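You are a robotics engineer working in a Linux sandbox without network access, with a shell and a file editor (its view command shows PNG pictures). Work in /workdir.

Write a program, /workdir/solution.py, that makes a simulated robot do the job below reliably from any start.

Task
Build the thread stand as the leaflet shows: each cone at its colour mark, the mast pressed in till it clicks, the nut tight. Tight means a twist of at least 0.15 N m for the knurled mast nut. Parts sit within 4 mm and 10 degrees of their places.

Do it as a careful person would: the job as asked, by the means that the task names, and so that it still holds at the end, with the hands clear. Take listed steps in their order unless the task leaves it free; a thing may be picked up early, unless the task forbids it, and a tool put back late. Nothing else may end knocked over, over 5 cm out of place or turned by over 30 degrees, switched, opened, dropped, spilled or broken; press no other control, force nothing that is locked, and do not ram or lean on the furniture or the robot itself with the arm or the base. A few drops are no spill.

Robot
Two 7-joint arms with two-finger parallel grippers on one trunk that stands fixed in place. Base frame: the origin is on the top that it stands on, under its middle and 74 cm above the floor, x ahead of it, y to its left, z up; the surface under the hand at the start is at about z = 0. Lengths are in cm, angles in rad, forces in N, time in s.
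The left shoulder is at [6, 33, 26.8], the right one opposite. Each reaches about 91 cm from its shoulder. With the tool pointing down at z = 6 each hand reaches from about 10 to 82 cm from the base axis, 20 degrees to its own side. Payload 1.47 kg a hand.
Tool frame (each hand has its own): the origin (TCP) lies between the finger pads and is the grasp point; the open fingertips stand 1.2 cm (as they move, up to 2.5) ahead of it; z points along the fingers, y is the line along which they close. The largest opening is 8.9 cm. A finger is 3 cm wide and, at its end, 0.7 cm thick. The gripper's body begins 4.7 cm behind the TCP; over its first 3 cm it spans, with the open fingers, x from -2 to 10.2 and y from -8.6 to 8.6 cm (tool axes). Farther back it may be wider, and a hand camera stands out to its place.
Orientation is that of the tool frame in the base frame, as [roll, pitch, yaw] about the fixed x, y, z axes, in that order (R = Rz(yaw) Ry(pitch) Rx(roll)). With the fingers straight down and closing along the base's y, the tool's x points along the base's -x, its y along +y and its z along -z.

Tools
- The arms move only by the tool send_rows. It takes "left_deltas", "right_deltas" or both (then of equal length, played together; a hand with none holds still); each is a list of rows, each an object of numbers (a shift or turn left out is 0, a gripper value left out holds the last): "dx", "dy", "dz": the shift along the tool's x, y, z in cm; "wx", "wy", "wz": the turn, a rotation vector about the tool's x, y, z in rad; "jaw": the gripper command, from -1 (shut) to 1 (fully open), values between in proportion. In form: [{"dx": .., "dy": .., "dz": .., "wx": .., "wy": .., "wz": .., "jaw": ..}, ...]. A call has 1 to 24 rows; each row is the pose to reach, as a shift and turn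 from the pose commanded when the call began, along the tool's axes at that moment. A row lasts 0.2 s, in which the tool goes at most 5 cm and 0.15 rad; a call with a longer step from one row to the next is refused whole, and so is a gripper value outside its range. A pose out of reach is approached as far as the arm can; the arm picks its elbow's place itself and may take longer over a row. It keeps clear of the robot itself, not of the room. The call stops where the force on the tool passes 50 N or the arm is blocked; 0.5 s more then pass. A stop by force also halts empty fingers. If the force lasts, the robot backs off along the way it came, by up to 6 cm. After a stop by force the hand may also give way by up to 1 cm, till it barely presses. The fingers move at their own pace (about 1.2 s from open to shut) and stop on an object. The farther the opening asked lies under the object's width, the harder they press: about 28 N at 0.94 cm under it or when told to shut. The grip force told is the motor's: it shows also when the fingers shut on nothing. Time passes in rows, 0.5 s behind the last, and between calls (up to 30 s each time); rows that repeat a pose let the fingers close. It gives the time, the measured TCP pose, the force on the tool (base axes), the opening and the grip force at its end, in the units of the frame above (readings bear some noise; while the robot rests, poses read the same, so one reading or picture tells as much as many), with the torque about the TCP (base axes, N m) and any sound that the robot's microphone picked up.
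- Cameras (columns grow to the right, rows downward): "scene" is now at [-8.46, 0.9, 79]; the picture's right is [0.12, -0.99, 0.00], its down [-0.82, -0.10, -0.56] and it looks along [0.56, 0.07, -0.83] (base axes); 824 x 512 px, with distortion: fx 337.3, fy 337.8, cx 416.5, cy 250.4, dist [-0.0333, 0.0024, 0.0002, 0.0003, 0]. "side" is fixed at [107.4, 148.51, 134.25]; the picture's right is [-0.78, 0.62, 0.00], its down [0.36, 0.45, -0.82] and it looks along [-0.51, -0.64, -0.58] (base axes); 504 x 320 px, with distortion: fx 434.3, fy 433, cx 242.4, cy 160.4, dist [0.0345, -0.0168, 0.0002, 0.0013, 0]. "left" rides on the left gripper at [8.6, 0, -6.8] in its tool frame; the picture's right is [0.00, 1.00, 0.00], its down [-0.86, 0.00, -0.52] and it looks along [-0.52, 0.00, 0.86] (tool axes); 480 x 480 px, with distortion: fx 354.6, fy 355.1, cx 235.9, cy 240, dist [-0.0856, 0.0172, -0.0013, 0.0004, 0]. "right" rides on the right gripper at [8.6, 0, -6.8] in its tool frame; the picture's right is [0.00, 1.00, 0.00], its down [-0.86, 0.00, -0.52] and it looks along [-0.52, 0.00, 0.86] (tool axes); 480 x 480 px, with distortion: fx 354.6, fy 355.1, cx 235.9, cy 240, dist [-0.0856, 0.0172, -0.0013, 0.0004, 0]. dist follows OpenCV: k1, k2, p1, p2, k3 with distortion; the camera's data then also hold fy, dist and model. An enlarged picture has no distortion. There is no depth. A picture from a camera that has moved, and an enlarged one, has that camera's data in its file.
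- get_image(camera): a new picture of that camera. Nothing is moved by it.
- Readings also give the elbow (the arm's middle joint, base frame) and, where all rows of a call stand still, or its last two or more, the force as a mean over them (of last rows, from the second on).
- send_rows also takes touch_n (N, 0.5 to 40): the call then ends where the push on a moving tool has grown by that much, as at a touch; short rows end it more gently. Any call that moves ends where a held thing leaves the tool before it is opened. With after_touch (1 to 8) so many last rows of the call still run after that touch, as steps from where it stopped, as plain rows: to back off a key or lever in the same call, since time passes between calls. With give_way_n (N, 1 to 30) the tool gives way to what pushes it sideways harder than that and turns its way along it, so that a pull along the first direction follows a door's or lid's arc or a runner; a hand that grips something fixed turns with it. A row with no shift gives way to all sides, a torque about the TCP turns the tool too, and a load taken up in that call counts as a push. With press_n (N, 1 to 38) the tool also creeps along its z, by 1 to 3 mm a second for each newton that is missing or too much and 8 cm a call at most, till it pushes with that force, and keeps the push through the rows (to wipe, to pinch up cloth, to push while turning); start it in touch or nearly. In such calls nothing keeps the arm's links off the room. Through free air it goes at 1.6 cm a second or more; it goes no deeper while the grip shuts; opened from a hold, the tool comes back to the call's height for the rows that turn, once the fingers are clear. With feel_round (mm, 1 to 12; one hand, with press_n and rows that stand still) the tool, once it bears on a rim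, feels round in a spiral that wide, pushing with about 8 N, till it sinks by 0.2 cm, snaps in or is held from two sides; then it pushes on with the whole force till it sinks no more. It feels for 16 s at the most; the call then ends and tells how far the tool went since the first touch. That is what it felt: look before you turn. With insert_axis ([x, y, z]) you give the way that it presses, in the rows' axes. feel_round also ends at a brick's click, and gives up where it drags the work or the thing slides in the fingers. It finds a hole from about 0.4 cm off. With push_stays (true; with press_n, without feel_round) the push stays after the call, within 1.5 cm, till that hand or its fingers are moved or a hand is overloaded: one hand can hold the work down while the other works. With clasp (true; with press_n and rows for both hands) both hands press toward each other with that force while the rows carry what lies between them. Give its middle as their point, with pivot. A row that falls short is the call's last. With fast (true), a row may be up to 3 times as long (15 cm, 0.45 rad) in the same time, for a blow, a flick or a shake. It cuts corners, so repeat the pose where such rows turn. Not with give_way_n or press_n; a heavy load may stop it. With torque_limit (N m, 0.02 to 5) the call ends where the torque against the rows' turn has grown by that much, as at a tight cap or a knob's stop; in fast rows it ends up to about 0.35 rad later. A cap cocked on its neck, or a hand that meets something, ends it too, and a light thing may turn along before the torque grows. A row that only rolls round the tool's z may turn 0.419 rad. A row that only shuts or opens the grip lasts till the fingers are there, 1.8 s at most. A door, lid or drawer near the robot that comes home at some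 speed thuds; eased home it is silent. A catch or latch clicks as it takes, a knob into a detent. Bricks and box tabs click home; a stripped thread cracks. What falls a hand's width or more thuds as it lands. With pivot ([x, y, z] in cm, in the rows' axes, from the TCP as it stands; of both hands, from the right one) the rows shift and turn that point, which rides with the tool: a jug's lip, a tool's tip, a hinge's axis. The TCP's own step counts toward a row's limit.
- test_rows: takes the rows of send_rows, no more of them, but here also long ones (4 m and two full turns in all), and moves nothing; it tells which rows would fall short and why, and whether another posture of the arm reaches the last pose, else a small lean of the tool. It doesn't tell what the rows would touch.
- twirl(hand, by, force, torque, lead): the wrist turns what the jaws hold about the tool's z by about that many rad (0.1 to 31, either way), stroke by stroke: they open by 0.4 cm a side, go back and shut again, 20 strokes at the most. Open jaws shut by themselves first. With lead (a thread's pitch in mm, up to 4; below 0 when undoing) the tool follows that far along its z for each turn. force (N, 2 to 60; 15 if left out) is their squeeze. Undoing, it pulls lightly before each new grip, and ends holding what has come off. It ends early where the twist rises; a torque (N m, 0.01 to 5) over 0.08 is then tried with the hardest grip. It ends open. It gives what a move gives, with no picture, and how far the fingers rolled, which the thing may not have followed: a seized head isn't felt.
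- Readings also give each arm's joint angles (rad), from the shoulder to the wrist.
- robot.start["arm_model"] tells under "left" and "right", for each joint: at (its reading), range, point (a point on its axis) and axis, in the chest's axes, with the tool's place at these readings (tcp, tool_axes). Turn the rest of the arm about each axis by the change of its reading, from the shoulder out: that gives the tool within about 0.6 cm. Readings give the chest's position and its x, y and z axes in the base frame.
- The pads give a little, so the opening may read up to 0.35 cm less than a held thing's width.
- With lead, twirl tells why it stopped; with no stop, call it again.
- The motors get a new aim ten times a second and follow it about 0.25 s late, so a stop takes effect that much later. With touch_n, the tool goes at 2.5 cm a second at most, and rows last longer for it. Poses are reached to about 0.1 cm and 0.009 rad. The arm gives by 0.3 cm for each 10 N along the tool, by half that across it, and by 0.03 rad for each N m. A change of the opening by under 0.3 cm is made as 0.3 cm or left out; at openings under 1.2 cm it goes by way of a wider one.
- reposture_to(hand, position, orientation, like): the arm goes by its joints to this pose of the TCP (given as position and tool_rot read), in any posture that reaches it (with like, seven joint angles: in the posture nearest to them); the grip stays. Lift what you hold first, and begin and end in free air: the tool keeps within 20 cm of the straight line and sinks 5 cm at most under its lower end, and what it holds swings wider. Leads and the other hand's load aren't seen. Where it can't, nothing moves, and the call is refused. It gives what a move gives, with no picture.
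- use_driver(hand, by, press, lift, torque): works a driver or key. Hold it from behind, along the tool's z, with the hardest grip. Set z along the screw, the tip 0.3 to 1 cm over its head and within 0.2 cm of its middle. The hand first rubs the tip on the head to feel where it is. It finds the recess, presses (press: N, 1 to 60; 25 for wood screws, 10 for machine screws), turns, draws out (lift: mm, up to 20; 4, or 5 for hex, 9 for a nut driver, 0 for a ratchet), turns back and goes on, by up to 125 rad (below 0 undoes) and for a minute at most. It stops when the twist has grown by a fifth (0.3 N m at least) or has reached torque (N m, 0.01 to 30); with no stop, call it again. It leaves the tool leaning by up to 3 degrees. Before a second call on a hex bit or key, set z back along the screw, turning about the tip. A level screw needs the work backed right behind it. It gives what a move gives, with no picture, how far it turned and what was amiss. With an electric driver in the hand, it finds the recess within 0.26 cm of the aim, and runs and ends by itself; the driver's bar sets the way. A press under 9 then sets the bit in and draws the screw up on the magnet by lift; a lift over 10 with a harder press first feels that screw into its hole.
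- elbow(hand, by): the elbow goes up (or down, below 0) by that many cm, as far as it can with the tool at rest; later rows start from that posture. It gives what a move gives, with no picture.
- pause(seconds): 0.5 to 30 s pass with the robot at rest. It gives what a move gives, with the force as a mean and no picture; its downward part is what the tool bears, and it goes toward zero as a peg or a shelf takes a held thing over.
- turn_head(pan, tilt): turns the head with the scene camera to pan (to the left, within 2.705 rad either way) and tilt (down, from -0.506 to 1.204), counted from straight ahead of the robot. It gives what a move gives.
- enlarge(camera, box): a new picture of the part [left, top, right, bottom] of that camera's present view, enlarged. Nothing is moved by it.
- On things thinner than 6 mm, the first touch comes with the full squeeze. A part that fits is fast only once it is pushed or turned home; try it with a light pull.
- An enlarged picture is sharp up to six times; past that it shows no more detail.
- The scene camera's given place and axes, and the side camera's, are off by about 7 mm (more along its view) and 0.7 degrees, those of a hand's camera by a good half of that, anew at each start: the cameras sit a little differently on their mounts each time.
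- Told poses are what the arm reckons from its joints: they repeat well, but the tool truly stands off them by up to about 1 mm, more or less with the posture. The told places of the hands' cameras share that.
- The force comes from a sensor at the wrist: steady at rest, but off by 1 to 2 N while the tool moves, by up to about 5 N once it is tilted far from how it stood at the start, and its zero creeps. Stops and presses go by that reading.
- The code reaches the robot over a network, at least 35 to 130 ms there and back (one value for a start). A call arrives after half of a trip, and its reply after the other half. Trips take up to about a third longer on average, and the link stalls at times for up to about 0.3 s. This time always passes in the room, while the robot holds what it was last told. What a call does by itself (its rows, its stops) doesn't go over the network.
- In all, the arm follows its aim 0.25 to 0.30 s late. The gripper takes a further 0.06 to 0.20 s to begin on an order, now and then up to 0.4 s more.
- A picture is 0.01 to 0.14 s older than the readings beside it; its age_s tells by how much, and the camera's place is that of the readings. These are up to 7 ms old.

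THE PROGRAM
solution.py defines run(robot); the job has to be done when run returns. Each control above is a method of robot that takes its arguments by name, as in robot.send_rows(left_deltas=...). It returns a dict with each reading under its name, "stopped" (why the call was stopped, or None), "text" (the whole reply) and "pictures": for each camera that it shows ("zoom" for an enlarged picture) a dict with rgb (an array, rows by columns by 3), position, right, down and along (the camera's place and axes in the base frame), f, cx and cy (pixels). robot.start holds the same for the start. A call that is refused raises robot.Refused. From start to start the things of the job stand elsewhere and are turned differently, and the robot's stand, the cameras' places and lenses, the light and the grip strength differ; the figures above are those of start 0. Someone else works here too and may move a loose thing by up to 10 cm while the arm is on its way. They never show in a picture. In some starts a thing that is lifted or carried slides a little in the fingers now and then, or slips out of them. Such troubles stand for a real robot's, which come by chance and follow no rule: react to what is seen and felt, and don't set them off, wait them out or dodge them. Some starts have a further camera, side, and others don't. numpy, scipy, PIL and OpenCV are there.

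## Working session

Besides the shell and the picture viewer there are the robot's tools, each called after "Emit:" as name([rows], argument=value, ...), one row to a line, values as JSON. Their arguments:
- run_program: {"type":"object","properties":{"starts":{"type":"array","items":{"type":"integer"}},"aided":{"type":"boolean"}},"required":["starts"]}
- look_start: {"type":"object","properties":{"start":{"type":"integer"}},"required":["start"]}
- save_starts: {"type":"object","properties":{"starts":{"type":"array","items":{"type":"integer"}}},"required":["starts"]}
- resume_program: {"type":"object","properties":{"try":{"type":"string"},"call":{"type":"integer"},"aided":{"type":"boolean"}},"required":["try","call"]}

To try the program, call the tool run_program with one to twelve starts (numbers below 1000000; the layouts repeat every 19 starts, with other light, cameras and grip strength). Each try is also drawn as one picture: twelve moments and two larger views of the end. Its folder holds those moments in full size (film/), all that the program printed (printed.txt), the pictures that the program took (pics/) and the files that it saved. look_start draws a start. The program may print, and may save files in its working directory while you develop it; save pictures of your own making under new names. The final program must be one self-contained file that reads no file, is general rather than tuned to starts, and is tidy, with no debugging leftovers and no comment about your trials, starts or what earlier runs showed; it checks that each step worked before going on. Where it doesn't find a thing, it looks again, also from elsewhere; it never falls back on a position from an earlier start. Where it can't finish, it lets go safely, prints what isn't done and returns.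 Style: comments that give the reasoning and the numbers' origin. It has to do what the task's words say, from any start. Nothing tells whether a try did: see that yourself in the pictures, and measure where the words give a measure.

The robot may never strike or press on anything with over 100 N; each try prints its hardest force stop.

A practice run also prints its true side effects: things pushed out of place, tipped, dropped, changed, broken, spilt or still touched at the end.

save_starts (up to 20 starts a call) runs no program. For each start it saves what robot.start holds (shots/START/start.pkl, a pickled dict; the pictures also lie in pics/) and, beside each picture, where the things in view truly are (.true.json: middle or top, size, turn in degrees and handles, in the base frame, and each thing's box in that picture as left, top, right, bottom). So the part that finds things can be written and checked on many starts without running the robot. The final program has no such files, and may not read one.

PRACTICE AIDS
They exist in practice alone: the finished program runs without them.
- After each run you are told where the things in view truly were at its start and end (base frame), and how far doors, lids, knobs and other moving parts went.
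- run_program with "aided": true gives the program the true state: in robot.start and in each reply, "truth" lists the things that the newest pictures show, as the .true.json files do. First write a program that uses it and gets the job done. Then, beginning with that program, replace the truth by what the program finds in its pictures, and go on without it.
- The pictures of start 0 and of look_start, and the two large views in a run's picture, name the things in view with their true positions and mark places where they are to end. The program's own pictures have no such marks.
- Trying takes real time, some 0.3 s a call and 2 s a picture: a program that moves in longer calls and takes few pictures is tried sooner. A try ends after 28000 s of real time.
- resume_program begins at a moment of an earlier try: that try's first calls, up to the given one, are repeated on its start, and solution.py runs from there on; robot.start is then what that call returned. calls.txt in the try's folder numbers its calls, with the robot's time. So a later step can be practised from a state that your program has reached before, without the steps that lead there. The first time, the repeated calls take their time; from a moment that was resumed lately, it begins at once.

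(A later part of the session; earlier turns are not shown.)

```bash
cd /workdir && cat src/i_job.py
```

```text
# ---------------------------------------------------------------------------
# The job.
# ---------------------------------------------------------------------------

# A step brings a part's foot to (x, ROW_Y, seat) in the base's frame. On its
# way down the foot meets the hole or the pin at the height entry, and can't
# catch any more below rim. on is the number of the stand's piece that takes it.
Step = namedtuple("Step", "kind x seat entry rim on")
PIN_FOOT = MAST_FOOT = 0.8           # the depth of the holes, as felt
PIN_TOP, MAST_TOP = PIN_FOOT + 9, MAST_FOOT + 18.75
GUIDE_FOOT, NUT_FOOT = MAST_FOOT + 16.5, MAST_FOOT + 17.5
THREAD = 0.6           # the nut rests this far above its tight place: six turns of an M6 thread
PITCH_MM = 1.0
TWIST = 0.2            # N m; a third over what counts as tight
TOLERANCE = 0.4        # the task's
# Where the load's foot is held for gauging: (above the entry, aside). A saucer
# and the guide would hide what they go on, and a pin or the mast is measured
# again right over its hole.
GAUGING = {"pin": ((10, 0), (1.2, 0)), "mast": ((9, 0), (1.2, 0)), "saucer": ((4.5, 0),), "guide": ((2.5, 2.5),)}
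TRIES = 10             # for any one step


def leaflet_steps(marks):
    steps = [Step("pin", x, PIN_FOOT, BASE_TOP, BASE_TOP, 0) for x in STATIONS]
    for kinds, seat in ((["saucer"] * 4, BASE_TOP), (["holder"] * 4, BASE_TOP + 0.27), (marks, BASE_TOP + 0.27)):
        steps += [Step(kind, x, seat, PIN_TOP, PIN_TOP, 1 + i) for i, (kind, x) in enumerate(zip(kinds, STATIONS))]
    mast = len(steps) + 1
    return steps + [Step("mast", 0, MAST_FOOT, SOCKET_TOP, SOCKET_TOP, 0),
                    Step("guide", 0, GUIDE_FOOT, MAST_TOP, NUT_FOOT, mast),
                    Step("nut", 0, NUT_FOOT + THREAD, MAST_TOP, MAST_TOP, mast)]


def grip(hand, grasp, stop):
    """Come down on a part and shut the fingers on it. Gives the stop as it was
    made, or None if the part isn't there."""
    rig, part = hand.rig, stop.part
    flat = [thing for thing in rig.things if thing.kind in BEARERS]
    solid = [thing for thing in rig.things if thing.kind not in BEARERS and thing is not part]
    # The jaws open wider where there is room for it.
    openings = [grasp.width + play for play in (2.0, 1.4) if room(stop.tool, grasp.width + play, solid) > 0.6
                and room(stop.tool, grasp.width + play, flat, 0, [0]) > 0.12] + [grasp.width + LEAST_PLAY]
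    hand.other.park()
    hand.set_opening(openings[0])
    hand.travel(stop.joints)
    seen = spot(hand, part)
    if seen is None:
        return None
    part.pose = seen
    stop = best_stop(hand, part, grasp, steady=True)
    if stop is None:
        rig.dare_more()
        raise Trouble(f"the fingers have no room round the {part.name}")
    hand.move(stop.hover)
    hand.approach(stop.tool)
    # 1 cm under the part's width the fingers press with their whole force.
    hand.set_opening(max(grasp.width - 1.0, 0))
    note("grip", hand.opening, "for", grasp.width, "off", 10 * (hand.tool[:3, 3] - stop.tool[:3, 3]))  #DEV
    if abs(hand.opening - grasp.width) > 0.4:
        hand.set_opening(openings[0])
        return None
    return stop


def release(hand):
    """Open the fingers, not by much since they may be among things, and go up."""
    hand.held = None
    hand.set_opening(hand.opening + LEAST_PLAY + 0.2)
    hand.withdraw()


def carry_over(hand, *choices):
    """Bring the load over a seat that its grasp suits, or give None. Each choice
    is a list of seats; the first easy one is taken, else the least hard."""
    grasp, best = Grasp(0, inverse(hand.held.pose), hand.held_width), None
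    for seats in choices:
        best = best_seat(hand, seats, grasp, best.cost if best else np.inf) or best
        if best and best.cost < EASY:
            break
    if best:
        hand.other.park()
        hand.travel(best.joints)
    return best


def set_down(hand, *choices):
    """Lay the load on the table in one of these ways, if its grasp suits any."""
    stop = carry_over(hand, *choices)
    if stop is not None:
        if not hand.move(shifted(stop.tool, 0.6 * UP), 0.4, touch_n=4):
            hand.move(shifted(stop.tool, -0.2 * UP), 0.08, touch_n=2.5)
        hand.rig.things.append(settled(stop.part, hand.rig.things))
        if 0.3 < stop.part.axis[2] < 0.9:       # it is meant to fall over, and has to be sought then
            hand.rig.forget(hand.rig.things[-1])
        release(hand)
    return stop is not None


def put_aside(hand):
    """Set the load down at a free spot, where a pin held from above has to
    stand, or else back where it was taken from."""
    load, things = hand.load, hand.rig.things
    upright = [rest for spot in free_spots(load, things) for rest in resting_seats(load, spot, True)]
    if not set_down(hand, *resting_places(load, things), *upright * (load.kind == "pin"), [(0, hand.taken)]):
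        raise Trouble(f"there is no place to set the {load.name} down")


def aim_load(hand, place):
    """The tool pose that brings the load to a pose, or to the nearest like one."""
    load = hand.load
    if load.shape.boxes:
        turn = max((place @ alike(load))[:, :3, :3], key=lambda turn: turn[:, 0] @ load.pose[:3, 0])
    else:
        turn = least_turn(load.axis, place[:3, 2]) @ load.pose[:3, :3]
    return pose(place[:3, 3], turn) @ inverse(hand.held.pose)


def lower(hand, entry, step, end):
    """Lower the load, which hangs just over the entry, till its foot is at the
    height end in the base's frame: slowly past the rim and at the seat, faster
    in between. Where the rim holds it up, a firmer push lets the chamfer lead
    it in; failing that, the hand feels round for the hole."""
    def foot():
        return hand.load.pose[2, 3] - entry[2] + step.entry

    for force in (3, 7):
        for height, pace in ((step.rim - 0.65, 0.1), (end + 0.6, 0.3), (end - 0.3, 0.08)):
            # The force reading errs by 2 N more in the faster stretch.
            if foot() > height + 0.1 and hand.rise(height - foot(), pace, touch_n=force + 2 * (pace > 0.1)):
                break
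        note("   lowered to %.2f for %.2f" % (foot(), end), hand.reading("wrist_force"))  #DEV
        if foot() < min(end + 0.5, step.rim - 0.3):
            return
    hand.send([np.zeros(6)] * 4, press_n=6, feel_round=4, insert_axis=(-hand.tool[2, :3]).tolist())
    note("   felt to %.2f" % foot(), hand.reading("wrist_force"))  #DEV
    if foot() > step.rim - 0.3:
        raise Trouble(f"the {hand.held.name} doesn't find its way in")


class Job:
    def __init__(self, robot):
        self.rig = Rig(robot)
        self.steps = leaflet_steps(CONE_COLOURS)       # till the marks are read
        self.stand = []          # the base, then the parts fitted so far
        self.clicked = self.tight = self.troubled = False
        self.setbacks = 0        # of the load that is held now

    @property
    def step(self):
        return self.steps[min(len(self.stand), len(self.steps)) - 1]

    def placed(self, step):
        return Thing(step.kind, self.stand[0].pose @ pose((step.x, ROW_Y, step.seat)))

    def move_stand(self, place):
        move = shifted(place, -place[2, 3] * UP) @ inverse(self.stand[0].pose)
        for thing in self.stand:
            thing.pose = move @ thing.pose

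    def seats(self):
        """The next part's place. The palm may meet the pin's top before a saucer
        or holder is down, so these may be let go to slide the last bit."""
        seat = self.placed(self.step)
        short = ((0.15, 0.4), (0.3, 0.8), (0.6, 1.3)) * (seat.kind in ("saucer", "holder"))
        return [(0, seat)] + [(cost, seat.at(shifted(seat.pose, by * UP))) for cost, by in short]

    def look_about(self):
        base, marks = survey(self.rig)
        self.stand, self.steps = [base], leaflet_steps(marks)
        if missing(self.rig):
            raise Trouble("not every part has been found yet")

    def fetch(self):
        """Take up the next part, in a grasp that suits its seat."""
        rig, seats = self.rig, self.seats()
        for _ in range(4):
            loose = [thing for thing in rig.things if thing.kind in PARTS and thing not in self.stand]
            parts = [thing for thing in loose if thing.kind == self.step.kind]
            if not parts:
                raise Trouble(f"no loose {seats[0][1].name} is known")
            # One that has fallen on the base would be in the others' way.
            fallen = [part for part in parts if self.stand[0].distance(specks(part)[:, :3]).min() < 0.5]
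            plan = plan_next(rig, fallen or parts, seats, loose)
            if plan is None:
                # They may have been misjudged, so they are to be sought anew.
                for part in fallen or parts:
                    rig.forget(part)
                    rig.in_vain.append(part)
                rig.dare_more()
                raise Trouble(f"no grasp brings the {parts[0].name} to its place")
            hand, part = plan.hand, plan.pick.part
            note("plan", part.kind, part.middle, hand.name, "cost %.1f" % plan.cost, "direct" if plan.seats is seats else "detour", untwist(plan.grasp.tool))  #DEV
            stop = grip(hand, plan.grasp, plan.pick)
            if stop is None:
                rig.forget(part)
                rig.in_vain.append(part)
                raise Trouble(f"the {part.name} is no longer where it was")
            # The fingers centre the part between them.
            hand.held = part.at(shifted(inverse(plan.grasp.tool), undo(hand.tool, stop.tool[:3, 3]) * [1, 0, 1]))
            hand.held_width, hand.taken, self.setbacks = hand.opening, part, 0
            rig.things.remove(part)
            hand.withdraw()
            if plan.seats is seats:
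                return hand
            if not set_down(hand, plan.seats):
                put_aside(hand)
        raise Trouble(f"the {seats[0][1].name} can't be got hold of as it has to be")

    def fit_part(self):
        """Fetch the next part, measure it against its place, put it on, and
        see that it has stayed there."""
        step, rig = self.step, self.rig
        hand = next((hand for hand in rig.hands if hand.held), None) or self.fetch()
        stop = carry_over(hand, self.seats()) if hand.held.kind == step.kind and self.setbacks < 3 else None
        if stop is None:
            put_aside(hand)
            raise Trouble("the part had to be set down for a new grasp")
        base = self.stand[0]
        for again, (above, aside) in enumerate(GAUGING.get(step.kind, ((2.7, 0),))):
            entry = apply(base.pose, (step.x, ROW_Y, step.entry))
            hand.approach(aim_load(hand, pose(entry + above * UP + aside * hand.tool[:3, 1], base.pose[:3, :3])), 1.0)
            place, entry = gauge(hand, base, self.stand[step.on], entry, again, not self.setbacks)
            self.move_stand(place)
        if aside:
            hand.approach(aim_load(hand, pose(entry + 2 * UP, base.pose[:3, :3])))
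        hand.approach(aim_load(hand, pose(entry + 0.35 * UP, base.pose[:3, :3])), 0.3)
        # The arm lands on whole millimetres, so only whole ones can be made good.
        miss = (entry - hand.load.pose[:3, 3]) * [1, 1, 0]
        if abs(miss).max() > 0.06:
            hand.move(shifted(hand.aim, miss.round(1)))
        note("   miss mm", 10 * miss[:2], 10 * (entry - hand.load.pose[:3, 3])[:2])  #DEV
        rig.sounds = ""
        lower(hand, entry, step, stop.part.pose[2, 3])
        release(hand)
        seat = self.placed(step)
        rig.traces.append(seat.middle)
        view = glance(hand, seat)
        if view is None or not self.admit([view]):
            raise Trouble(f"the {seat.name} isn't seen at its place")

    def admit(self, views):
        """Count the next part as fitted if the pictures show it at its place.
        One that hangs above it is a loose part, to be put on anew."""
        rig, part = self.rig, self.placed(self.step)
        above = height_above(part, views, rig.things)
        if above is None:
            return False
        rig.traces = []
        rig.things.append(part)
        # A nut may be anywhere on its thread.
        if -TOLERANCE - THREAD * (part.kind == "nut") < above < TOLERANCE:
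            self.stand.append(part)
            rig.begin_step()
            return True
        part.pose = shifted(part.pose, above * UP)
        return False

    def grip_from_above(self, height, widths):
        """Grip the newest part of the stand with an upright hand, its TCP at
        that height of the part. widths are the part's, along its y and its x."""
        rig, part = self.rig, self.stand[-1]
        loose = rig.replace(part, part.at(part.pose))
        try:
            options = [(stop, hand, grasp) for hand in rig.hands for quarter, width in enumerate(widths)
                       for grasp in [Grasp(0, pose(height * UP, spin(2, quarter * np.pi / 2) @ DOWN), width)]
                       if (stop := best_stop(hand, loose, grasp))]
            if not options:
                raise Trouble(f"no hand gets at the {part.name} from above")
            stop, hand, grasp = min(options, key=lambda option: option[0].cost)
            stop = grip(hand, grasp, stop)
        finally:
            rig.replace(loose, part)
        if stop is None:
            rig.forget(self.stand.pop())
            raise Trouble(f"the {part.name} is no longer where it was put")
        return hand

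    def press_mast(self):
        """Press the mast home. It would slide through the fingers, so they hold
        it where the palm comes to bear on its stud."""
        rig, hand = self.rig, self.grip_from_above(14.3, (1.0, 1.8))
        rig.call("pause", seconds=0.6)
        idle, pushed = hand.reading("wrist_force"), np.zeros(6)
        for _ in range(45):
            force = hand.reading("wrist_force") - idle
            # A catch takes 35 N at most, and the robot stops at 50.
            if force[2] > 42 or "snap" in rig.sounds or "click" in rig.sounds:
                break
            # A step adds 1.5 N. The arm bends aside as it pushes, which would
            # drag the base, so the hand yields to that: 0.015 cm is one newton.
            step = np.r_[np.r_[0.012 * force[:2], -0.12] @ hand.aim[:3, :3], 0, 0, 0]
            pushed += step
            if hand.send([step])["stopped"]:
                break
        hand.send([-0.85 * pushed * (i + 1) / 10 for i in range(10)])
        # Where no click was heard, a light pull tells whether the catch has taken.
        self.clicked = "snap" in rig.sounds or "click" in rig.sounds or hand.rise(1.5, 0.06, touch_n=8)
        note("pressed", force, repr(rig.sounds), self.clicked)  #DEV
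        release(hand)
        if not self.clicked:
            raise Trouble("the mast didn't click")

    def tighten_nut(self):
        """Start the nut on its thread under a light push, run it down, and turn
        it till the wrist feels the twist."""
        rig, nut, width = self.rig, self.stand[-1], 2 * SHAPES["nut"].tubes[0].r0
        hand = self.grip_from_above(2.7, (width,))
        # A quarter turn starts it; a wrist that lacks the room goes back first.
        lack = 1.8 - (hand.model.limits[6, 1] - hand.joints[6] * hand.model.signs[6])
        if lack > 0:
            hand.set_opening(width + LEAST_PLAY)
            hand.move(hand.aim @ pose(turn=spin(2, -lack)))
            hand.set_opening(width - 1.0)
        hand.send([np.r_[0, 0, 0, 0, 0, 0.2 * (i + 1)] for i in range(8)], press_n=4, torque_limit=TWIST)
        rolled, stiff = 0.0, False
        for _ in range(6):
            reply = rig.call("twirl", hand=hand.name, by=12.0, force=15, torque=TWIST, lead=PITCH_MM)
            rolled, stiff = rolled + reply["fingers rolled"], "rose to the torque" in reply["text"]
            if stiff or reply["stopped"]:
                break
        hand.aim = hand.tool
        hand.withdraw()
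        home = nut.at(self.stand[0].pose @ pose((0, ROW_Y, NUT_FOOT)))
        points = corners(home.middle, 3)
        views = [hand.look(points), rig.look("scene", rig.scene_mount, points)]
        above = height_above(home, views, [thing for thing in rig.things if thing is not nut])
        note("nut rolled", rolled, stiff, above)  #DEV
        self.tight = stiff and above is not None and above < THREAD / 2
        if not self.tight:
            raise Trouble("the nut isn't down and tight yet")

    def recover(self):
        """After a trouble: get the hands clear, and see how things lie now."""
        rig = self.rig
        for hand in rig.hands:
            rig.shunned.append(hand.tool)
            hand.withdraw()
        if not self.stand:
            return
        self.setbacks += 1
        wide = overview(rig)
        self.move_stand(follow_stand(self.stand, wide))
        # A part that slipped out over its place may have dropped right into it.
        seat = self.placed(self.step)
        if seat.kind in missing(rig) and any(np.linalg.norm((trace - seat.middle)[:2]) < 4 for trace in rig.traces):
            self.admit(look_around(rig, seat.middle))
        restock(rig, self.stand, wide, self.step.kind)

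    def next_action(self):
        if self.troubled:
            return self.recover
        if not self.stand:
            return self.look_about
        if self.stand[-1].kind == "mast" and not self.clicked:
            return self.press_mast
        if len(self.stand) <= len(self.steps):
            return self.fit_part
        return None if self.tight else self.tighten_nut

    def build(self):
        """Work through the leaflet, with a few tries for each of its steps. A
        part that three searches of the whole table don't find has left it."""
        tries = Counter()
        while (action := self.next_action()) and tries[action, len(self.stand)] < TRIES and self.rig.vain_sweeps < 3:
            tries[action, len(self.stand)] += 1
            checkpoint(self, f"{len(self.stand)}{action.__name__[0]}{tries[action, len(self.stand)]}")  #DEV
            try:
                action()
                self.troubled = False
            except (Trouble, ValueError, cv2.error) as trouble:       # the last two from a fit with nothing to go by
                print(f"Trouble: {trouble}.")
                note("!! TROUBLE", trouble, "" if isinstance(trouble, Trouble) else __import__("traceback").format_exc())  #DEV
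                self.troubled = True

    def finish(self):
        """Let go of what is still held, clear the hands away, and tell the outcome."""
        for hand in self.rig.hands:
            for action in (hand.withdraw, lambda: hand.held and put_aside(hand), hand.park):
                try:
                    action()
                except Trouble as trouble:
                    print(f"Trouble: {trouble}.")
        left = [Thing(step.kind, pose()).name for step in self.steps[max(len(self.stand) - 1, 0):]]
        left += ["the mast's click"] * (not self.clicked) + ["tightening the nut"] * (not self.tight)
        print("Not done: " + ", ".join(left) + "." if left else "The thread stand is built.")


def run(robot):
    job = Job(robot)
    job.build()
    job.finish()
```

```bash
cd /workdir && cat src/h_track.py; cat dev/pic.py; cat dev/t_137.py
```

```text
# ---------------------------------------------------------------------------
# Keeping track of where things are.
# ---------------------------------------------------------------------------

# Large and colourful parts come first, so that they are known when a small one
# is sought among them.
PARTS = Counter({**dict.fromkeys(CONE_COLOURS, 1), "saucer": 4, "holder": 4, "guide": 1, "mast": 1, "nut": 1, "pin": 4})
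# The stated errors of the cameras' places (cm) and axes (rad).
HAND_MOUNT, SCENE_MOUNT = np.repeat([0.4, 0.008], 3), np.array([0.7, 0.7, 1.0, 0.012, 0.012, 0.012])
SWEEP = [np.array([x, y, 2.0]) for y in (0, 26, -26, 52, -52) for x in (56, 38)]      # close-ups that cover the table
SEEN = 0.42            # the edge support that confirms a thing where it is expected
IN_SIGHT = 0.25        # the share of its edges that a picture has to show to tell anything


def enough(thing):
    """The edge support that confirms a loose part. A standing pin mirrors the
    felt and may reach only 0.25, a lying one 0.4, a lying nut with its grooves
    0.3, while an empty cup or the bare table stays under 0.1."""
    least = {("pin", True): 0.17, ("pin", False): 0.27, ("nut", False): 0.22}
    return least.get((thing.kind, abs(thing.axis[2]) > 0.9), SEEN)


def corners(centres, half):
    """The corners of boxes round these points."""
    return (np.reshape(centres, (-1, 1, 3)) + CUBE * half).reshape(-1, 3)


def overview(rig):
    """The table in three enlarged pictures, with both arms out of the way."""
    for hand in rig.hands:
        hand.park()
    return [rig.look("scene", rig.scene_mount, corners((48.5, y, 4), (21.5, 28, 4))) for y in (40, 0, -40)]


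def close_ups(hand, targets, half=None):
    """Pictures of a hand's camera from several sides; targets are (place, distance)."""
    hand.other.park()
    views = []
    for target, distance in targets:
        try:
            hand.view_from(np.array(target, float), distance, views)
        except Trouble as trouble:
            print(trouble)
        else:
            views.append(hand.look(None if half is None else corners(target, half)))
            views[-1].blockers += [hand.load] if hand.held else []
    return views


def look_around(rig, place):
    """Three close-ups of a place, by the hand of that side unless it is full."""
    hand = max(rig.hands, key=lambda hand: np.sign(hand.model.shoulder[1]) * place[1] - 25 * bool(hand.held))
    return close_ups(hand, [((place[0] + ahead, place[1], 2), distance)
                            for ahead, distance in ((0, 38), (-5, 32), (5, 32))])


def calibrate_hand(hand, base):
    """Calibrate a hand's camera on the base, seen from five sides, which gives
    its turn, and on its own open fingers, which give its place. Gives the base
    as this hand finds it, and the pictures."""
    hand.set_opening(FULL_OPENING)
    views = close_ups(hand, [(base.middle, distance) for distance in (35, 26, 35, 26, 30)], (11, 11, 0))
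    sightings = [sighting for view in views if (sighting := sight(base, view))]
    if len(sightings) >= 3:
        bare = hand.look()
        bare.balls = None
        fingers = [(bare, Thing("fingers", hand.tool))] * 3
        base = base.at(calibrate(sightings, HAND_MOUNT, [1.5, 1.5, 0, 0.002, 0.002, 0.05], fingers) @ base.pose)
        note("calibrated", hand.name, len(sightings), hand.mount * np.repeat([10, 1000], 3), base.middle, support(fingers[0][1], [bare]), [round(support(base, [v])[0], 2) for v in views], draw=([bare], [fingers[0][1]], []))  #DEV
        if all(support(base, [view])[0] > SURE for view, _, _ in sightings):
            return base, views
    raise Trouble(f"the {hand.name} camera's pictures of the base don't agree")


def find_base(rig):
    """The base in the overview or, failing that, in close-ups across the table."""
    for place in [None] + SWEEP:
        for base in search("base", overview(rig) if place is None else look_around(rig, place)[:1], []):
            return base.at(shifted(base.pose, -base.pose[2, 3] * UP))
    raise Trouble("the base is nowhere to be seen")


def read_marks(base, views):
    """The colour of the mark at each station."""
    def merit(x, colour):
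        middle = Shape(colour, marks=[rectangle((2, 0.6), (x, MARK_Y, BASE_TOP))])
        return colouring(Thing("mark", base.pose, middle), views)

    merits = {(x, colour): merit(x, colour) for x in STATIONS for colour in CONE_COLOURS}
    return max(itertools.permutations(CONE_COLOURS),
               key=lambda order: sum(merits[pair] for pair in zip(STATIONS, order)))


def survey(rig):
    """Find the leaflet, the base, the boards and the parts, and on the way
    calibrate all three cameras. Gives the base and the order of its marks."""
    if not rig.things:
        leaflet = find_leaflet(rig.first_view) or find_leaflet(rig.look("scene", rig.scene_mount))
        if leaflet is None:
            raise Trouble("the leaflet isn't seen, so the arms can't be kept off it")
        rig.things = [leaflet]
        for hand in rig.hands:
            hand.limit_shoulder()
    base = find_base(rig)
    (by_left, from_left), (by_right, from_right) = (calibrate_hand(hand, base) for hand in rig.hands)
    base.pose = between(by_left.pose, by_right.pose, 0.5)
    wide = overview(rig)
    sightings = [sighting for view in wide if (sighting := sight(base, view))]
    if not sightings or np.linalg.norm(by_left.middle - by_right.middle) > 0.5:
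        raise Trouble("the cameras don't agree on where the base is")
    calibrate(sightings, SCENE_MOUNT)

    # The boards, as the hands see them, then fix the scene camera far from the base too.
    sightings = [(view, base, base.pose) for view, _, _ in sightings]
    boards, views = [], list(wide)
    for side in (1, -1):
        rough = find_board(wide, side)
        close = look_around(rig, rough.middle if rough else (47, 38 * side))
        board = find_board(close, side) or rough
        views += close
        boards += [board] if board else []
        sightings += [(view, board, rough.pose) for view in wide if rough and support(board, [view])[1] > 0.3]
    calibrate(sightings, SCENE_MOUNT)
    rig.things = [find_leaflet(rig.first_view) or rig.things[0], base]
    rig.things += boards + [thing for board in boards for thing in furnishings(board, views)]
    for kind, count in PARTS.items():
        add_parts(rig, kind, count, views)
    note("survey scene", rig.scene_mount * np.repeat([10, 1000], 3), "missing", missing(rig), draw=(views, rig.things[1:], []))  #DEV
    return base, read_marks(base, from_left + from_right)


def add_parts(rig, kind, count, views, around=None):
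    """Seek so many more parts of a kind. Pins are first sought in their cups."""
    things, wanted, phantoms = rig.things, len(rig.things) + count, rig.phantoms()

    def try_pin(place):
        pin = Thing("pin", place)
        others = hiders(pin, things + phantoms)
        pin = refine(pin, views, [0.1, 0.1, 0, 0.02, 0.02, 0], others)
        if (len(things) < wanted and support(pin, views, others)[0] > enough(pin)
                and all(np.linalg.norm(other.middle - pin.middle) > 1 for other in others)):
            things.append(pin)

    for cup in [thing for thing in things if thing.kind == "cup" and kind == "pin"]:
        try_pin(cup.pose)
    if len(things) < wanted:
        found = search(kind, views, things + phantoms, wanted - len(things), around)
        things += [settled(thing, things) for thing in found]
    if len(things) < wanted and kind == "pin" and (place := pin_on_end(views, things + phantoms)) is not None:
        try_pin(place)


def confirmed(thing, views, things):
    """Whether the pictures show a thing at its place; None if they can't tell."""
    others = hiders(thing, things)
    edges, share = support(refine(thing, views, [0.15, 0.15, 0.05, 0.02, 0.02, 0.02], others), views, others)
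    note("   confirm", thing.kind, thing.middle, "%.2f %.2f" % (edges, share))  #DEV
    return edges > enough(thing) if share > IN_SIGHT else None


def follow_stand(stand, views):
    """Find the stand again, up to 12 cm and 40 degrees from where it was."""
    base, guesses = stand[0], []
    view = max(views, key=lambda view: support(base, [view])[1])
    for yaw in np.arange(-0.7, 0.71, 0.05):
        turn = about(base.pose, (0, 0, 0, 0, 0, yaw))
        slid = slide(base.at(turn @ base.pose), view, 12, [thing.at(turn @ thing.pose) for thing in stand[1:]])
        guesses.append(slid.pose)
    scored = []
    for place in guesses + [base.pose]:
        others = [thing.at(place @ inverse(base.pose) @ thing.pose) for thing in stand[1:]]
        fit = refine(base.at(place), [view], [0.3, 0.3, 0, 0, 0, 0.03], others, (0.3, 0.2, 0.1))
        scored.append((support(fit, [view], others)[0], fit.pose))
    edges, place = max(scored, key=lambda pair: pair[0])
    note("follow stand %.2f" % edges, untwist(inverse(base.pose) @ place), draw=([view], [base.at(place)], []))  #DEV
    if edges < SEEN:
        raise Trouble("the stand is not to be seen where it was, nor near there")
    return place


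def missing(rig):
    """The parts that are neither held nor known to be anywhere."""
    return PARTS - Counter(thing.kind for thing in rig.things + [hand.held for hand in rig.hands if hand.held])


def restock(rig, stand, wide, needed):
    """Bring the loose parts up to date: forget those that the overview no
    longer shows, and seek the missing ones from close by. That starts where the
    overview hints at them and goes on to where they were last known. If none of
    the needed kind is left, it ends with a sweep of the whole table."""
    for thing in [thing for thing in rig.things if thing.kind in PARTS and thing not in stand]:
        if confirmed(thing, wide, rig.things) is False:
            rig.forget(thing)
    hints = [thing.middle for kind, count in missing(rig).items()
             for thing in search(kind, wide, rig.things + rig.phantoms(), count)]
    places, rig.traces = hints + rig.traces, []
    unfitted = PARTS[needed] - sum(thing.kind == needed for thing in stand)
    note("restock", dict(missing(rig)), "hints", hints, "traces", places[len(hints):])  #DEV
    sweep = sorted(SWEEP, key=lambda spot: min((np.linalg.norm(spot - place) for place in places), default=0))
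    for number, place in enumerate(places + sweep):
        if not missing(rig) or (number >= len(places) and missing(rig)[needed] < max(unfitted, 1)):
            return
        close = look_around(rig, place)
        for kind, count in missing(rig).items():
            add_parts(rig, kind, count, wide + close, np.r_[place[:2], 18])
        note("  looked round", place, "still missing", dict(missing(rig)), draw=(close, [t for t in rig.things if t.kind in PARTS], []))  #DEV
    if missing(rig)[needed] >= max(unfitted, 1):
        # With nothing else to be found, a phantom may be the part after all.
        rig.in_vain, rig.vain_sweeps = [], rig.vain_sweeps + 1


def glance(hand, thing):
    """An enlarged picture of a thing: by the hand's camera if that shows enough
    of it, else by the scene camera; None if neither does."""
    rig = hand.rig
    for camera, mount in ((hand.name, hand.mount), ("scene", rig.scene_mount)):
        view = rig.look(camera, mount, corners(apply(thing.pose, thing.shape.hull), 1.5))
        if support(thing, [view], hiders(thing, rig.things))[1] > IN_SIGHT:
            return view
    return None


def spot(hand, part):
    """A part's pose, fitted anew to one picture, or None if it isn't about
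    where it was. What bears the part gives the depth that one picture lacks."""
    things, view = hand.rig.things, glance(hand, part)
    if view is None:
        return part.pose
    others = hiders(part, things)
    lean = min(0.04, 0.07 / part.shape.radius)       # a long part's is known best, and would upset its ends most
    fits = []
    for guess in (part, slide(part, view, 0.8, others)):
        rough = refine(guess, [view], [0.3, 0.3, 0.05, lean, lean, 0.1], others, (0.2, 0.12, 0.08))
        fits.append(refine(settled(rough, things), [view], [0.3, 0.3, 0, 0, 0, 0.1], others, (0.08, 0.05)))
    seen = max(fits, key=lambda fit: support(fit, [view], others)[0])
    note("spot", part.kind, seen.middle, seen.middle - part.middle, "sup %.2f %.2f" % support(seen, [view], others), draw=([view], [seen], others))  #DEV
    return seen.pose if support(seen, [view], others)[0] > enough(seen) else None


def height_above(part, views, things):
    """How far a part stands above its place on the stand, or None if the
    pictures don't show it there."""
    others = hiders(part, things)
    fits = [refine(part.at(shifted(part.pose, rise * UP)), views, [0.1, 0.1, 0.2, 0.02, 0.02, 0.02], others)
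            for rise in (0, -0.3, 0.3, 0.6, 0.9)]
    # Seen from above, a rise looks much like a shift aside, so the nearer fit is favoured.
    best = max(fits, key=lambda fit: support(fit, views, others)[0] - abs(fit.middle - part.middle) @ [0.4, 0.4, 0.2])
    note("height", part.kind, best.middle - part.middle, "sup %.2f %.2f" % support(best, views, others), draw=(views, [best], others))  #DEV
    return (best.middle - part.middle)[2] if support(best, views, others)[0] > SEEN else None


def find_slide(hand, views, others, margin):
    """Where the load has got to, if it has slid over the pads by up to 1.5 cm
    and 20 degrees; None unless that beats its old place by the margin."""
    load, pads, guesses = hand.load, hand.tool @ pose(1.2 * UP), []

    def fitted(guess):
        return refine(guess, views, [0.3, 0.03, 0.3, 0, 0.06, 0], others, (0.2, 0.12, 0.08, 0.05), pads[:3, :3])

    def scores(guess):
        # Each bit of an edge counts by its length in the picture and by how far
        # it beats chance, so that hiding or foreshortening some gains nothing.
        for view in views:
            edges = view.edges(guess, others)
            rays = unit(edges[:, :3] - undo(guess.pose, view.eye[:3, 3]))
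            lengths, spread = np.linalg.norm(np.cross(rays, edges[:, 3:]), axis=1), 0.03 * view.scale(guess.middle)
            agreed = view.agreement(*view.outline(guess.pose, edges), spread) if len(edges) else 0
            yield ((agreed - 0.2) * lengths).sum(), lengths.sum()

    unmoved = fitted(load)
    before, seen = np.transpose(list(scores(unmoved)))

    def merit(guess):
        # The true pose is the better one in both pictures, so a loss in one of
        # them weighs threefold. Among equals the least slide is taken.
        gains = np.array([score for score, _ in scores(guess)]) - before
        gain = np.minimum(gains, 3 * gains).sum() / (seen.sum() + 1)
        way = untwist(inverse(pads) @ guess.pose @ inverse(load.pose) @ pads)
        return gain - 0.05 * np.linalg.norm(way[:3]) - 0.25 * abs(way[4])

    for angle in np.arange(-9, 10) * 0.04:
        turned = about(pads, (0, 0, 0, 0, angle, 0)) @ load.pose
        shift = best_shift([(view, load.at(turned), others) for view in views], 1.5, pads[:3, [0, 2]].T)[0]
        guesses.append(load.at(shifted(turned, shift)))
    fits = [unmoved] + [fitted(guess) for guess in sorted(guesses, key=merit)[-6:]]
    best = max(fits, key=merit)
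    note("  slide", "%.2f %.2f" % (merit(load), merit(best)), untwist(inverse(pads) @ best.pose @ inverse(load.pose) @ pads) * np.repeat([10, 57.3], 3), "far %.2f" % max([merit(f) - merit(unmoved) for f in fits if np.linalg.norm(f.pose[:3, 3] - unmoved.pose[:3, 3]) > 0.3], default=-9))  #DEV
    return best.pose if merit(best) >= merit(unmoved) + margin else None


def gauge(hand, base, target, entry, again, wary):
    """Measure how the held part sits in the fingers, and where the base is and
    the pin or mast (target) that the part goes on. The hand's camera and the
    scene camera see them from two sides at once, so the errors of the arm and
    of the cameras' places drop out of the distance between them. entry is the
    point where the part goes in or on. again tells that the part has just been
    measured higher up, and wary that it may have slid since. Gives the base's
    pose and that point."""
    rig, load = hand.rig, hand.load
    things = [load, base] + [target] * (target is not base)
    points = np.vstack([corners(entry, 2.5)] + [apply(t.pose, t.shape.hull) for t in things if t is not base])
    views = [hand.look(points), rig.look("scene", rig.scene_mount, points)]
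    others = [hiders(thing, rig.things + [load]) for thing in things]
    pads, eyes = hand.tool @ pose(1.2 * UP), [view.eye for view in views]

    # The unknowns: the load's shift and turn (0 to 5), the stand's (6 to 11),
    # the target's play in its hole (12, 13) and the scene camera's shift.
    sigma = np.r_[0.15, 0.08, 0.15, 0.02, 0.04, 0.01, 0.3, 0.3, 0.08, 0, 0, 0.01, 0.04, 0.04, 0.3, 0.3, 0.3]

    def moves(x):
        whole = about(base.pose, x[6:12])
        return about(pads, x[:6]), whole, shifted(whole, np.r_[x[12:14], 0] * (target is not base))

    def place(x, k):
        camera, i = divmod(k, len(things))
        return shifted(eyes[camera], -camera * x[14:]), moves(x)[i] @ things[i].pose

    x = np.zeros(17)
    x[6:9] = best_shift([(views[0], base, others[1])], 0.6)[0] @ base.pose[:3, :3]
    x[14:] = best_shift([(views[1], thing.at(move @ thing.pose), hidden)
                         for thing, move, hidden in zip(things, moves(x), others)], 0.5, eyes[1][:3, :2].T)[0]
    told = views[1].told
    views[1].told = shifted(told, -x[14:])
    before = load.pose  #DEV
    if again:
        # Right over the hole its rim can pass for the part's foot, so a slide
        # that is seen here is only a reason to measure from higher up again.
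        if wary and find_slide(hand, views, others[0], 0.08) is not None:
            raise Trouble(f"the {load.name} may have slid in the fingers")
        sigma[:6] /= 4
    else:
        load.pose = find_slide(hand, views, others[0], 0)
    x = fit_edges([(view, thing, hidden) for view in views for thing, hidden in zip(things, others)], place, sigma,
                  (0.25, 0.15, 0.1, 0.06, 0.05), x)
    views[1].told = shifted(told, -x[14:])
    found = [thing.at(move @ thing.pose) for thing, move in zip(things, moves(x))]
    note("gauge", load.kind, "load", untwist(inverse(pads) @ found[0].pose @ inverse(before) @ pads) * np.repeat([10, 57.3], 3), "base", x[6:9] * 10, "%.2f" % np.degrees(x[11]), "play", x[12:14] * 10, "scene", x[14:] * 10, "sup", np.ravel([[support(t, [v], h) for t, h in zip(found, others)] for v in views]), draw=(views, found, [t for t in hiders(base, rig.things) if t not in things]))  #DEV
    # Either of base and target tells that the stand is there. A pin may mirror
    # what is behind it, and a level hand's camera looks past the base.
    seen = [support(thing, views, hidden)[0] > SEEN for thing, hidden in zip(found, others)]
    if not (seen[0] and any(seen[1:])):
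        raise Trouble(f"the {'stand' if seen[0] else load.name} is not where it should be seen")
    hand.held.pose = inverse(hand.tool) @ found[0].pose
    return found[1].pose, apply(moves(x)[2], entry)
# rebuild a job from the pictures of a final-build try (no tape)
exec(open('/workdir/dev/replay.py').read().split("if __name__")[0])
import json
LOGF=sys.stdout
def pic(folder,n):
    f=glob.glob(f'/workdir/runs/{folder}/pics/{n}*.png' if isinstance(n,str) else f'/workdir/runs/{folder}/pics/{n:03d}_*.png')[0]
    p=json.load(open(f[:-3]+'json')); p['rgb']=cv2.imread(f)[...,::-1]; return p
class Fake:
    class Refused(Exception): pass
    def __init__(s,folder):
        T=next(tape(30)); s.start=unpacked(T[2]); s.folder=folder; s.queue=[]
    def put(s,*a): pass
    def pause(s,**k): return {}
    def enlarge(s,camera,**k): p=pic(s.folder,s.queue.pop(0)); return {'pictures':{'zoom':p,camera:p}}
    get_image=enlarge
def fake_job(folder):
    robot=Fake(folder); job=Job(robot)
    for c in ('left','right','scene'): robot.start['pictures'][c]=pic(folder,'000_'+c)
    rig=job.rig; rig.last=dict(robot.start); rig.first_view=rig.view('scene',robot.start['pictures']['scene'],rig.scene_mount)
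    for h in rig.hands: put_hand(h,pose((26,60*np.sign(h.model.shoulder[1]),36),DOWN))
    return job
def put_hand(hand,tool,opening=None):
    L=hand.rig.last; n=hand.name
    L[n+'_position']=tool[:3,3].tolist(); L[n+'_tool_rot']=Rotation.from_matrix(tool[:3,:3]).as_euler('xyz').tolist()
    q=hand.model.postures(tool); L[n+'_joint angles']=q[hand.model.strain(q).argmin()].tolist()
    if opening is not None: L[n+'_gripper_width']=opening
    hand.aim=hand.tool
def at_pic(hand,n,opening=None):
    p=pic(hand.rig.robot.folder,n); put_hand(hand,View(p,hand.mount).told@inverse(hand.camera),opening); return p
def hand_view(hand,n,opening=None):
    p=at_pic(hand,n,opening); return hand.rig.view(hand.name,p,hand.mount)
def scene_view(rig,n): return rig.view('scene',pic(rig.robot.folder,n),rig.scene_mount)
def calib(hand,base,ns,bare):
    views=[hand_view(hand,n,8.88) for n in ns]; s=[x for v in views if (x:=sight(base,v))]
    b=hand_view(hand,bare,8.88); b.balls=None
    return base.at(calibrate(s,HAND_MOUNT,[1.5,1.5,0,.002,.002,.05],[(b,Thing('fingers',hand.tool))]*3)@base.pose)
def pics(folder): return [(int(os.path.basename(f)[:3]),os.path.basename(f)[4:-4]) for f in sorted(glob.glob(f'/workdir/runs/{folder}/pics/*.png'))]
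def park_fake(h): put_hand(h,pose((30,68*np.sign(h.model.shoulder[1]),36),DOWN))
def surveyed(folder,bx,by,deg):
    """redo the survey on a final run's pictures"""
    job=fake_job(folder); rig=job.rig; L,R=rig.hands; P=[n for n,_ in pics(folder) if n]
    rig.things=[find_leaflet(rig.first_view)]
    base=Thing('base',pose((bx,by,0),spin(2,np.radians(deg))))
    for h in rig.hands: park_fake(h)
    a=calib(L,base,P[3:8],P[8]); park_fake(L); b=calib(R,base,P[9:14],P[14]); park_fake(R); base.pose=between(a.pose,b.pose,.5)
    wide=[scene_view(rig,n) for n in P[15:18]]; S=[s for v in wide if (s:=sight(base,v))]; calibrate(S,SCENE_MOUNT)
    S=[(v,base,base.pose) for v,_,_ in S]; boards,views=[],list(wide)
    for side,h,ns in((1,L,P[18:21]),(-1,R,P[21:24])):
        rough=find_board(wide,side); close=[hand_view(h,n,8.88) for n in ns]; park_fake(h)
        board=find_board(close,side) or rough; views+=close; boards.append(board)
        S+=[(v,board,rough.pose) for v in wide if support(board,[v])[1]>.3]
    calibrate(S,SCENE_MOUNT)
    rig.things=[find_leaflet(rig.first_view),base]+boards+[t for b in boards for t in furnishings(b,views)]
    for kind,count in PARTS.items(): add_parts(rig,kind,count,views)
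    job.stand=[base]; job.views=views
    return job
def cached(folder,*a):
    f=f'/workdir/tmp/sv_{folder}.pkl'
    if not os.path.exists(f):
        job=surveyed(folder,*a); r=job.rig
        pickle.dump(([(t.kind,t.pose) for t in r.things],[h.mount for h in r.hands]+[r.scene_mount]),open(f,'wb'))
    T,M=pickle.load(open(f,'rb')); job=fake_job(folder); r=job.rig
    for m,v in zip([h.mount for h in r.hands]+[r.scene_mount],M): m[:]=v
    r.things=[Thing(k,p) for k,p in T]; job.stand=[r.things[1]]
    for h in r.hands: park_fake(h)
    return job
exec(open('/workdir/dev/pic.py').read())
job=cached('035_start137',48.2,-13.1,180); rig=job.rig; L,R=rig.hands
rig.things=[t for t in rig.things if t.kind!='pin']
for k in range(3):
    p=job.placed(job.step); job.stand.append(p); rig.things.append(p)
keep=list(rig.things)
for W,h,C in (((260,261,262),R,(266,269,272)),((201,202,203),R,(207,210,213)),((201,202,203),L,(219,222,225)),((201,202,203),L,(229,232,235)),((201,202,203),L,(238,242,245)),((286,287,288),R,(292,295,298)),((286,287,288),L,(304,307,310)),((286,287,288),L,(313,316,319))):
    rig.things=list(keep); park_fake(L); park_fake(R)
    wide=[scene_view(rig,n) for n in W]; close=[hand_view(h,n,3.0 if h is R else 8.88) for n in C]
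    c=close[0].ground(close[0].centre,2)[0]
    if h is R: print('wide',[t.middle for t in search('pin',wide,rig.things,1)])
    n=len(rig.things); add_parts(rig,'pin',1,wide+close,np.r_[np.ravel(c)[:2],18]); print('==',C,c,[(t.middle,t.axis) for t in rig.things[n:]],flush=True)
```

```bash
cd /workdir && cat src/d_arm.py && ls runs/038_start152 && ls runs/038_start152/pics | grep png | sed -n 95,125p | tr '\n' ' ' && sed -n 385,394p runs/038_start152/calls.txt
```

```text
# ---------------------------------------------------------------------------
# The arm and the gripper as the planner sees them.
# ---------------------------------------------------------------------------

# The links of robot.start["arm_model"] with all joints at zero, where the axes
# are z, y, z, y, z, y, z: shoulder to elbow, elbow to wrist, wrist to TCP.
UPPER_ARM = np.array([5.25, 0.0, 29.3])
FOREARM = np.array([-7.75, 0.0, 34.25])
HAND = np.array([-7.6, 0.0, 24.68])
STRETCHED = np.arctan2(UPPER_ARM[0], UPPER_ARM[2]) - np.arctan2(FOREARM[0], FOREARM[2])
FULL_OPENING = 8.88
DOWN = np.diag([-1.0, 1.0, -1.0])

# Balls (x, y, z, radius) that cover the right arm's links in the scene camera's
# pictures, by the number of joints that turn them, from the shoulder, elbow or
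# wrist. The left arm is its mirror image.
LINK_BALLS = {
    2: [(0, 0, 0, 5.5), (0, 7.5, 0, 5), (1, 7, 6, 5.8), (1.5, 6.5, 12, 6.2), (1.5, 0, 12, 6), (1, 0, 18, 5.5)],
    3: [(1, 0, 23, 5), (5.25, 0, 29.3, 5.5)],
    4: [(0, -7, 0, 5), (-7.75, -6, 1, 5), (-7.75, 0, 3, 5), (-7.75, 0, 9, 4.7), (-7.75, 0, 15, 4.7)],
    5: [(0, 0, -14, 4.5), (0, -3, -10, 4), (0, -6.5, -6, 3.7), (0, -6.5, 0, 4)],
    6: [(0, 0, 0, 4.5), (-4, 0, 0, 4.5), (-7.6, 0, -0.5, 4.2), (-7.6, 0, 3.5, 4.2),
        (-4, 0, 3, 4), (-7.6, 0, 7.5, 4.2)],
}
# The open gripper with its camera in a few balls, for keeping it off the robot.
ROUGH_GRIPPER = np.array([(0, 0, -16, 4.9), (0, 0, -9.5, 5.6), (0, 5, -5, 3.8), (0, -5, -5, 3.8), (0, 3.3, 0, 3.3),
                          (0, -3.3, 0, 3.3), (9.3, 0, -8.2, 2.3), (6, 0, -10.5, 2)])


def carried(tools, balls):
    """Balls given in the tool frame, at one tool pose or at an array of them."""
    places = balls[:, :3] @ np.swapaxes(tools[..., :3, :3], -1, -2) + tools[..., None, :3, 3]
    return np.concatenate([places, np.broadcast_to(balls[:, 3:], places.shape[:-1] + (1,))], -1)


def specks(thing):
    """A thing's surface as balls of no size."""
    return np.c_[apply(thing.pose, thing.shape.points), np.zeros(len(thing.shape.points))]


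def gaps(balls, things, floor=0.0):
    """For each ball, its gap to the table and the things; exact up to 4 cm."""
    gap = balls[..., 2] - balls[..., 3] - floor
    flat = balls.reshape(-1, 4)
    low, high = (flat[:, :3] - flat[:, 3:]).min(0), (flat[:, :3] + flat[:, 3:]).max(0)
    for thing in things:
        hull = apply(thing.pose, thing.shape.hull)
        lower, upper = hull.min(0) - 4, hull.max(0) + 4
        if (lower < high).all() and (upper > low).all():
            near = ((balls[..., :3] + balls[..., 3:] > lower) & (balls[..., :3] - balls[..., 3:] < upper)).all(-1)
            gap[near] = np.minimum(gap[near], thing.distance(balls[near][:, :3]) - balls[near][:, 3])
    return gap


def gaps_between(a, b):
    """For each of the balls a, its gap to the nearest of the balls b."""
    spans = np.linalg.norm(a[..., :, None, :3] - b[..., None, :, :3], axis=-1)
    return (spans - a[..., :, None, 3] - b[..., None, :, 3]).min(-1)


def finger_reach(opening):
    """How far the fingertips stand ahead of the TCP. Each finger swings on a
    5.5 cm link, which gives the stated 1.2 cm when open and 2.5 cm at most."""
    sideways = 3.55 - (FULL_OPENING - opening) / 2
    return np.sqrt(5.5 ** 2 - sideways ** 2) - 3.0


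def gripper_balls(opening):
    """Balls (x, y, z, radius) in the tool frame that fill the gripper, as
    measured in pictures of one hand from the other."""
    half, tip = opening / 2, finger_reach(opening)
    side = [(x, half + 0.35, tip - back, 0.36)
            for x in np.linspace(-1.25, 1.25, 6) for back in np.linspace(0.35, 3.85, 8)]
    side += [(x, half + 0.9, tip - back, 0.5)
             for x in (-0.35, 0.35) for back in np.linspace(1.3, 3.7, 4)]
    side += [(x, half + 1.1, tip - 4.6, 0.8) for x in (-0.8, 0, 0.8)]
    for share in np.linspace(0.2, 1, 5):
        side.append((0, half + 1.2 + 2.4 * share, tip - 4.4 - 3.2 * share, 0.95))
        side += [(x, (half + 1.1) * (1 - share) + 2 * share, (tip - 4.6) * (1 - share) - 7.5 * share, 0.8)
                 for x in (-0.8, 0.8)]
    side += [(x, y, -5.6, 1.0) for x in (-1.3, 0, 1.3) for y in (0.5, 1.7, 2.9, 4.1)]
    side += [(0, y, z, r) for z, r in ((-7.5, 2.7), (-10, 3.2), (-12.5, 3.6)) for y in (0.9, 5.3 - r)]
    middle = [(0, 0, -16, 4.9), (9.3, 0, -8.2, 2.1), (7.2, 0, -9.7, 1.0), (5.3, 0, -11, 1.0)]
    side = np.array(side)
    return np.vstack([side, side * [1, -1, 1, 1], middle])


class ArmModel:
    """Kinematics of one arm. Joint angles are as the robot reads them."""

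    def __init__(self, start, name):
        model = start["arm_model"][name]
        self.shoulder = np.add(model["point"][0], start["chest position"])
        self.limits = np.array(model["range"])
        # The left arm counts its joints about z the other way round.
        self.signs = np.where(np.arange(7) % 2, 1.0, np.sign(model["axis"][0][2]))

    def strain(self, joints):
        """How ill a posture suits fine work: joints near their ends, the arm
        nearly straight, the wrist straight or folded, the elbow swung out."""
        q = np.atleast_2d(joints)
        spare = np.minimum(q - self.limits[:, 0], self.limits[:, 1] - q)
        cost = 25 * (np.maximum(0.45 - spare, 0) ** 2).sum(1) + 8 * np.maximum(1.05 - q[:, 3], 0) ** 2
        cost += 8 * np.maximum(0.45 - abs(q[:, 5]), 0) ** 2 + 3 * np.maximum(abs(q[:, 5] - 0.7) - 1.5, 0) ** 2
        cost += 0.15 * q[:, 2] ** 2 + 0.05 * q[:, 4] ** 2 + 0.3 * np.maximum(abs(q[:, 0]) - 1.3, 0) ** 2
        return np.where((spare.min(1) > 0.1) & (q[:, 3] > STRETCHED + 0.2), cost, np.inf)

    def links(self, joints):
        """For rows of joint angles: the tool poses and the links' balls."""
        q = np.atleast_2d(joints) * self.signs
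        turn, origin, balls = np.eye(3), np.tile(self.shoulder, (len(q), 1)), []
        for i in range(7):
            if i == 3:
                origin = origin + turn @ UPPER_ARM
            elif i == 4:
                origin = origin + turn @ FOREARM
            elif i == 6:
                origin = origin + turn @ HAND
            turn = turn @ spin(1 if i % 2 else 2, q[:, i])
            for x, y, z, radius in LINK_BALLS.get(i + 1, ()):
                balls.append(np.c_[origin + turn @ np.array([x, y * self.signs[0], z]), np.full(len(q), radius)])
        tools = np.tile(np.eye(4), (len(q), 1, 1))
        tools[:, :3, :3], tools[:, :3, 3] = turn @ spin(2, np.pi), origin
        return tools, np.stack(balls, 1)

    def tool(self, joints):
        return self.links(joints)[0][0]

    def raised(self, joints, by):
        """The nearest posture that has the tool so much higher, if there is one."""
        found = self.postures(shifted(self.tool(joints), by * UP))
        return min(found, key=lambda q: np.linalg.norm(q - joints), default=joints)

    def postures(self, tool):
        """All postures that reach a tool pose, one family for each angle of the
        last joint. That angle fixes the wrist, its distance from the shoulder
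        fixes the elbow's bend, and the elbow has to swing round to where the
        fifth axis is square to the sixth."""
        q7 = np.linspace(*self.limits[6], 141)
        R6 = tool[:3, :3] @ spin(2, np.pi - q7)
        wrist = tool[:3, 3] - R6 @ HAND - self.shoulder
        a, b = np.linalg.norm(UPPER_ARM), np.linalg.norm(FOREARM)
        bend = ((wrist ** 2).sum(1) - a * a - b * b) / (2 * a * b)
        q4 = STRETCHED + np.arccos(np.clip(bend, -1, 1))
        span = UPPER_ARM + spin(1, q4) @ FOREARM
        slope = np.arctan2(span[:, 0], span[:, 2])
        along, sixth = unit(wrist), R6[:, :, 1]
        shared = (along * sixth).sum(1)
        across = sixth - shared[:, None] * along
        swing = -shared / np.tan(q4 - slope) / (np.linalg.norm(across, axis=1) + 1e-9)
        ok = np.tile((abs(bend) < 1) & (abs(swing) < 1), 2)
        swing = np.clip(swing, -1, 1)[:, None]
        across = unit(across)
        aside = np.sqrt(1 - swing ** 2) * np.cross(along, across)
        out = np.vstack([swing * across + aside, swing * across - aside])[ok]
        along, slope, q4, q7, R6 = (np.concatenate([v, v])[ok] for v in (along, slope, q4, q7, R6))
        R3 = np.stack([out, np.cross(along, out), along], -1) @ spin(1, -slope)
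        rest = (R3 @ spin(1, q4)).transpose(0, 2, 1) @ R6
        q5, q6 = np.arctan2(-rest[:, 0, 1], rest[:, 1, 1]), np.arctan2(-rest[:, 2, 0], rest[:, 2, 2])
        q6 = np.where(q6 < -np.pi / 2 - 0.5, q6 + TAU, q6)
        found = [np.c_[np.arctan2(s * R3[:, 1, 2], s * R3[:, 0, 2]), s * np.arccos(np.clip(R3[:, 2, 2], -1, 1)),
                       np.arctan2(s * R3[:, 2, 1], -s * R3[:, 2, 0]), q4, q5, q6, q7] for s in (1, -1)]
        q = np.vstack(found) * self.signs
        return q[((q > self.limits[:, 0]) & (q < self.limits[:, 1])).all(1)]
calls.txt
film
film.png
pics
printed.txt
solution.py
461_zoom.png 462_zoom.png 468_zoom.png 477_zoom.png 478_zoom.png 479_zoom.png 484_zoom.png 494_zoom.png 495_zoom.png 496_zoom.png 501_zoom.png 512_zoom.png 513_zoom.png 514_zoom.png 517_right.png 521_right.png 524_right.png 531_zoom.png 542_zoom.png 543_zoom.png 544_zoom.png 548_right.png 551_right.png 554_right.png 557_right.png 560_right.png 563_right.png 568_left.png 571_left.png 574_left.png 580_right.png 385 717.4 s send_rows
386 720.3 s send_rows
387 722.1 s send_rows
388 723.3 s send_rows
389 725.0 s reposture_to
390 726.5 s reposture_to
391 727.7 s pause
392 727.9 s enlarge
393 728.1 s enlarge
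394 728.2 s enlarge
```

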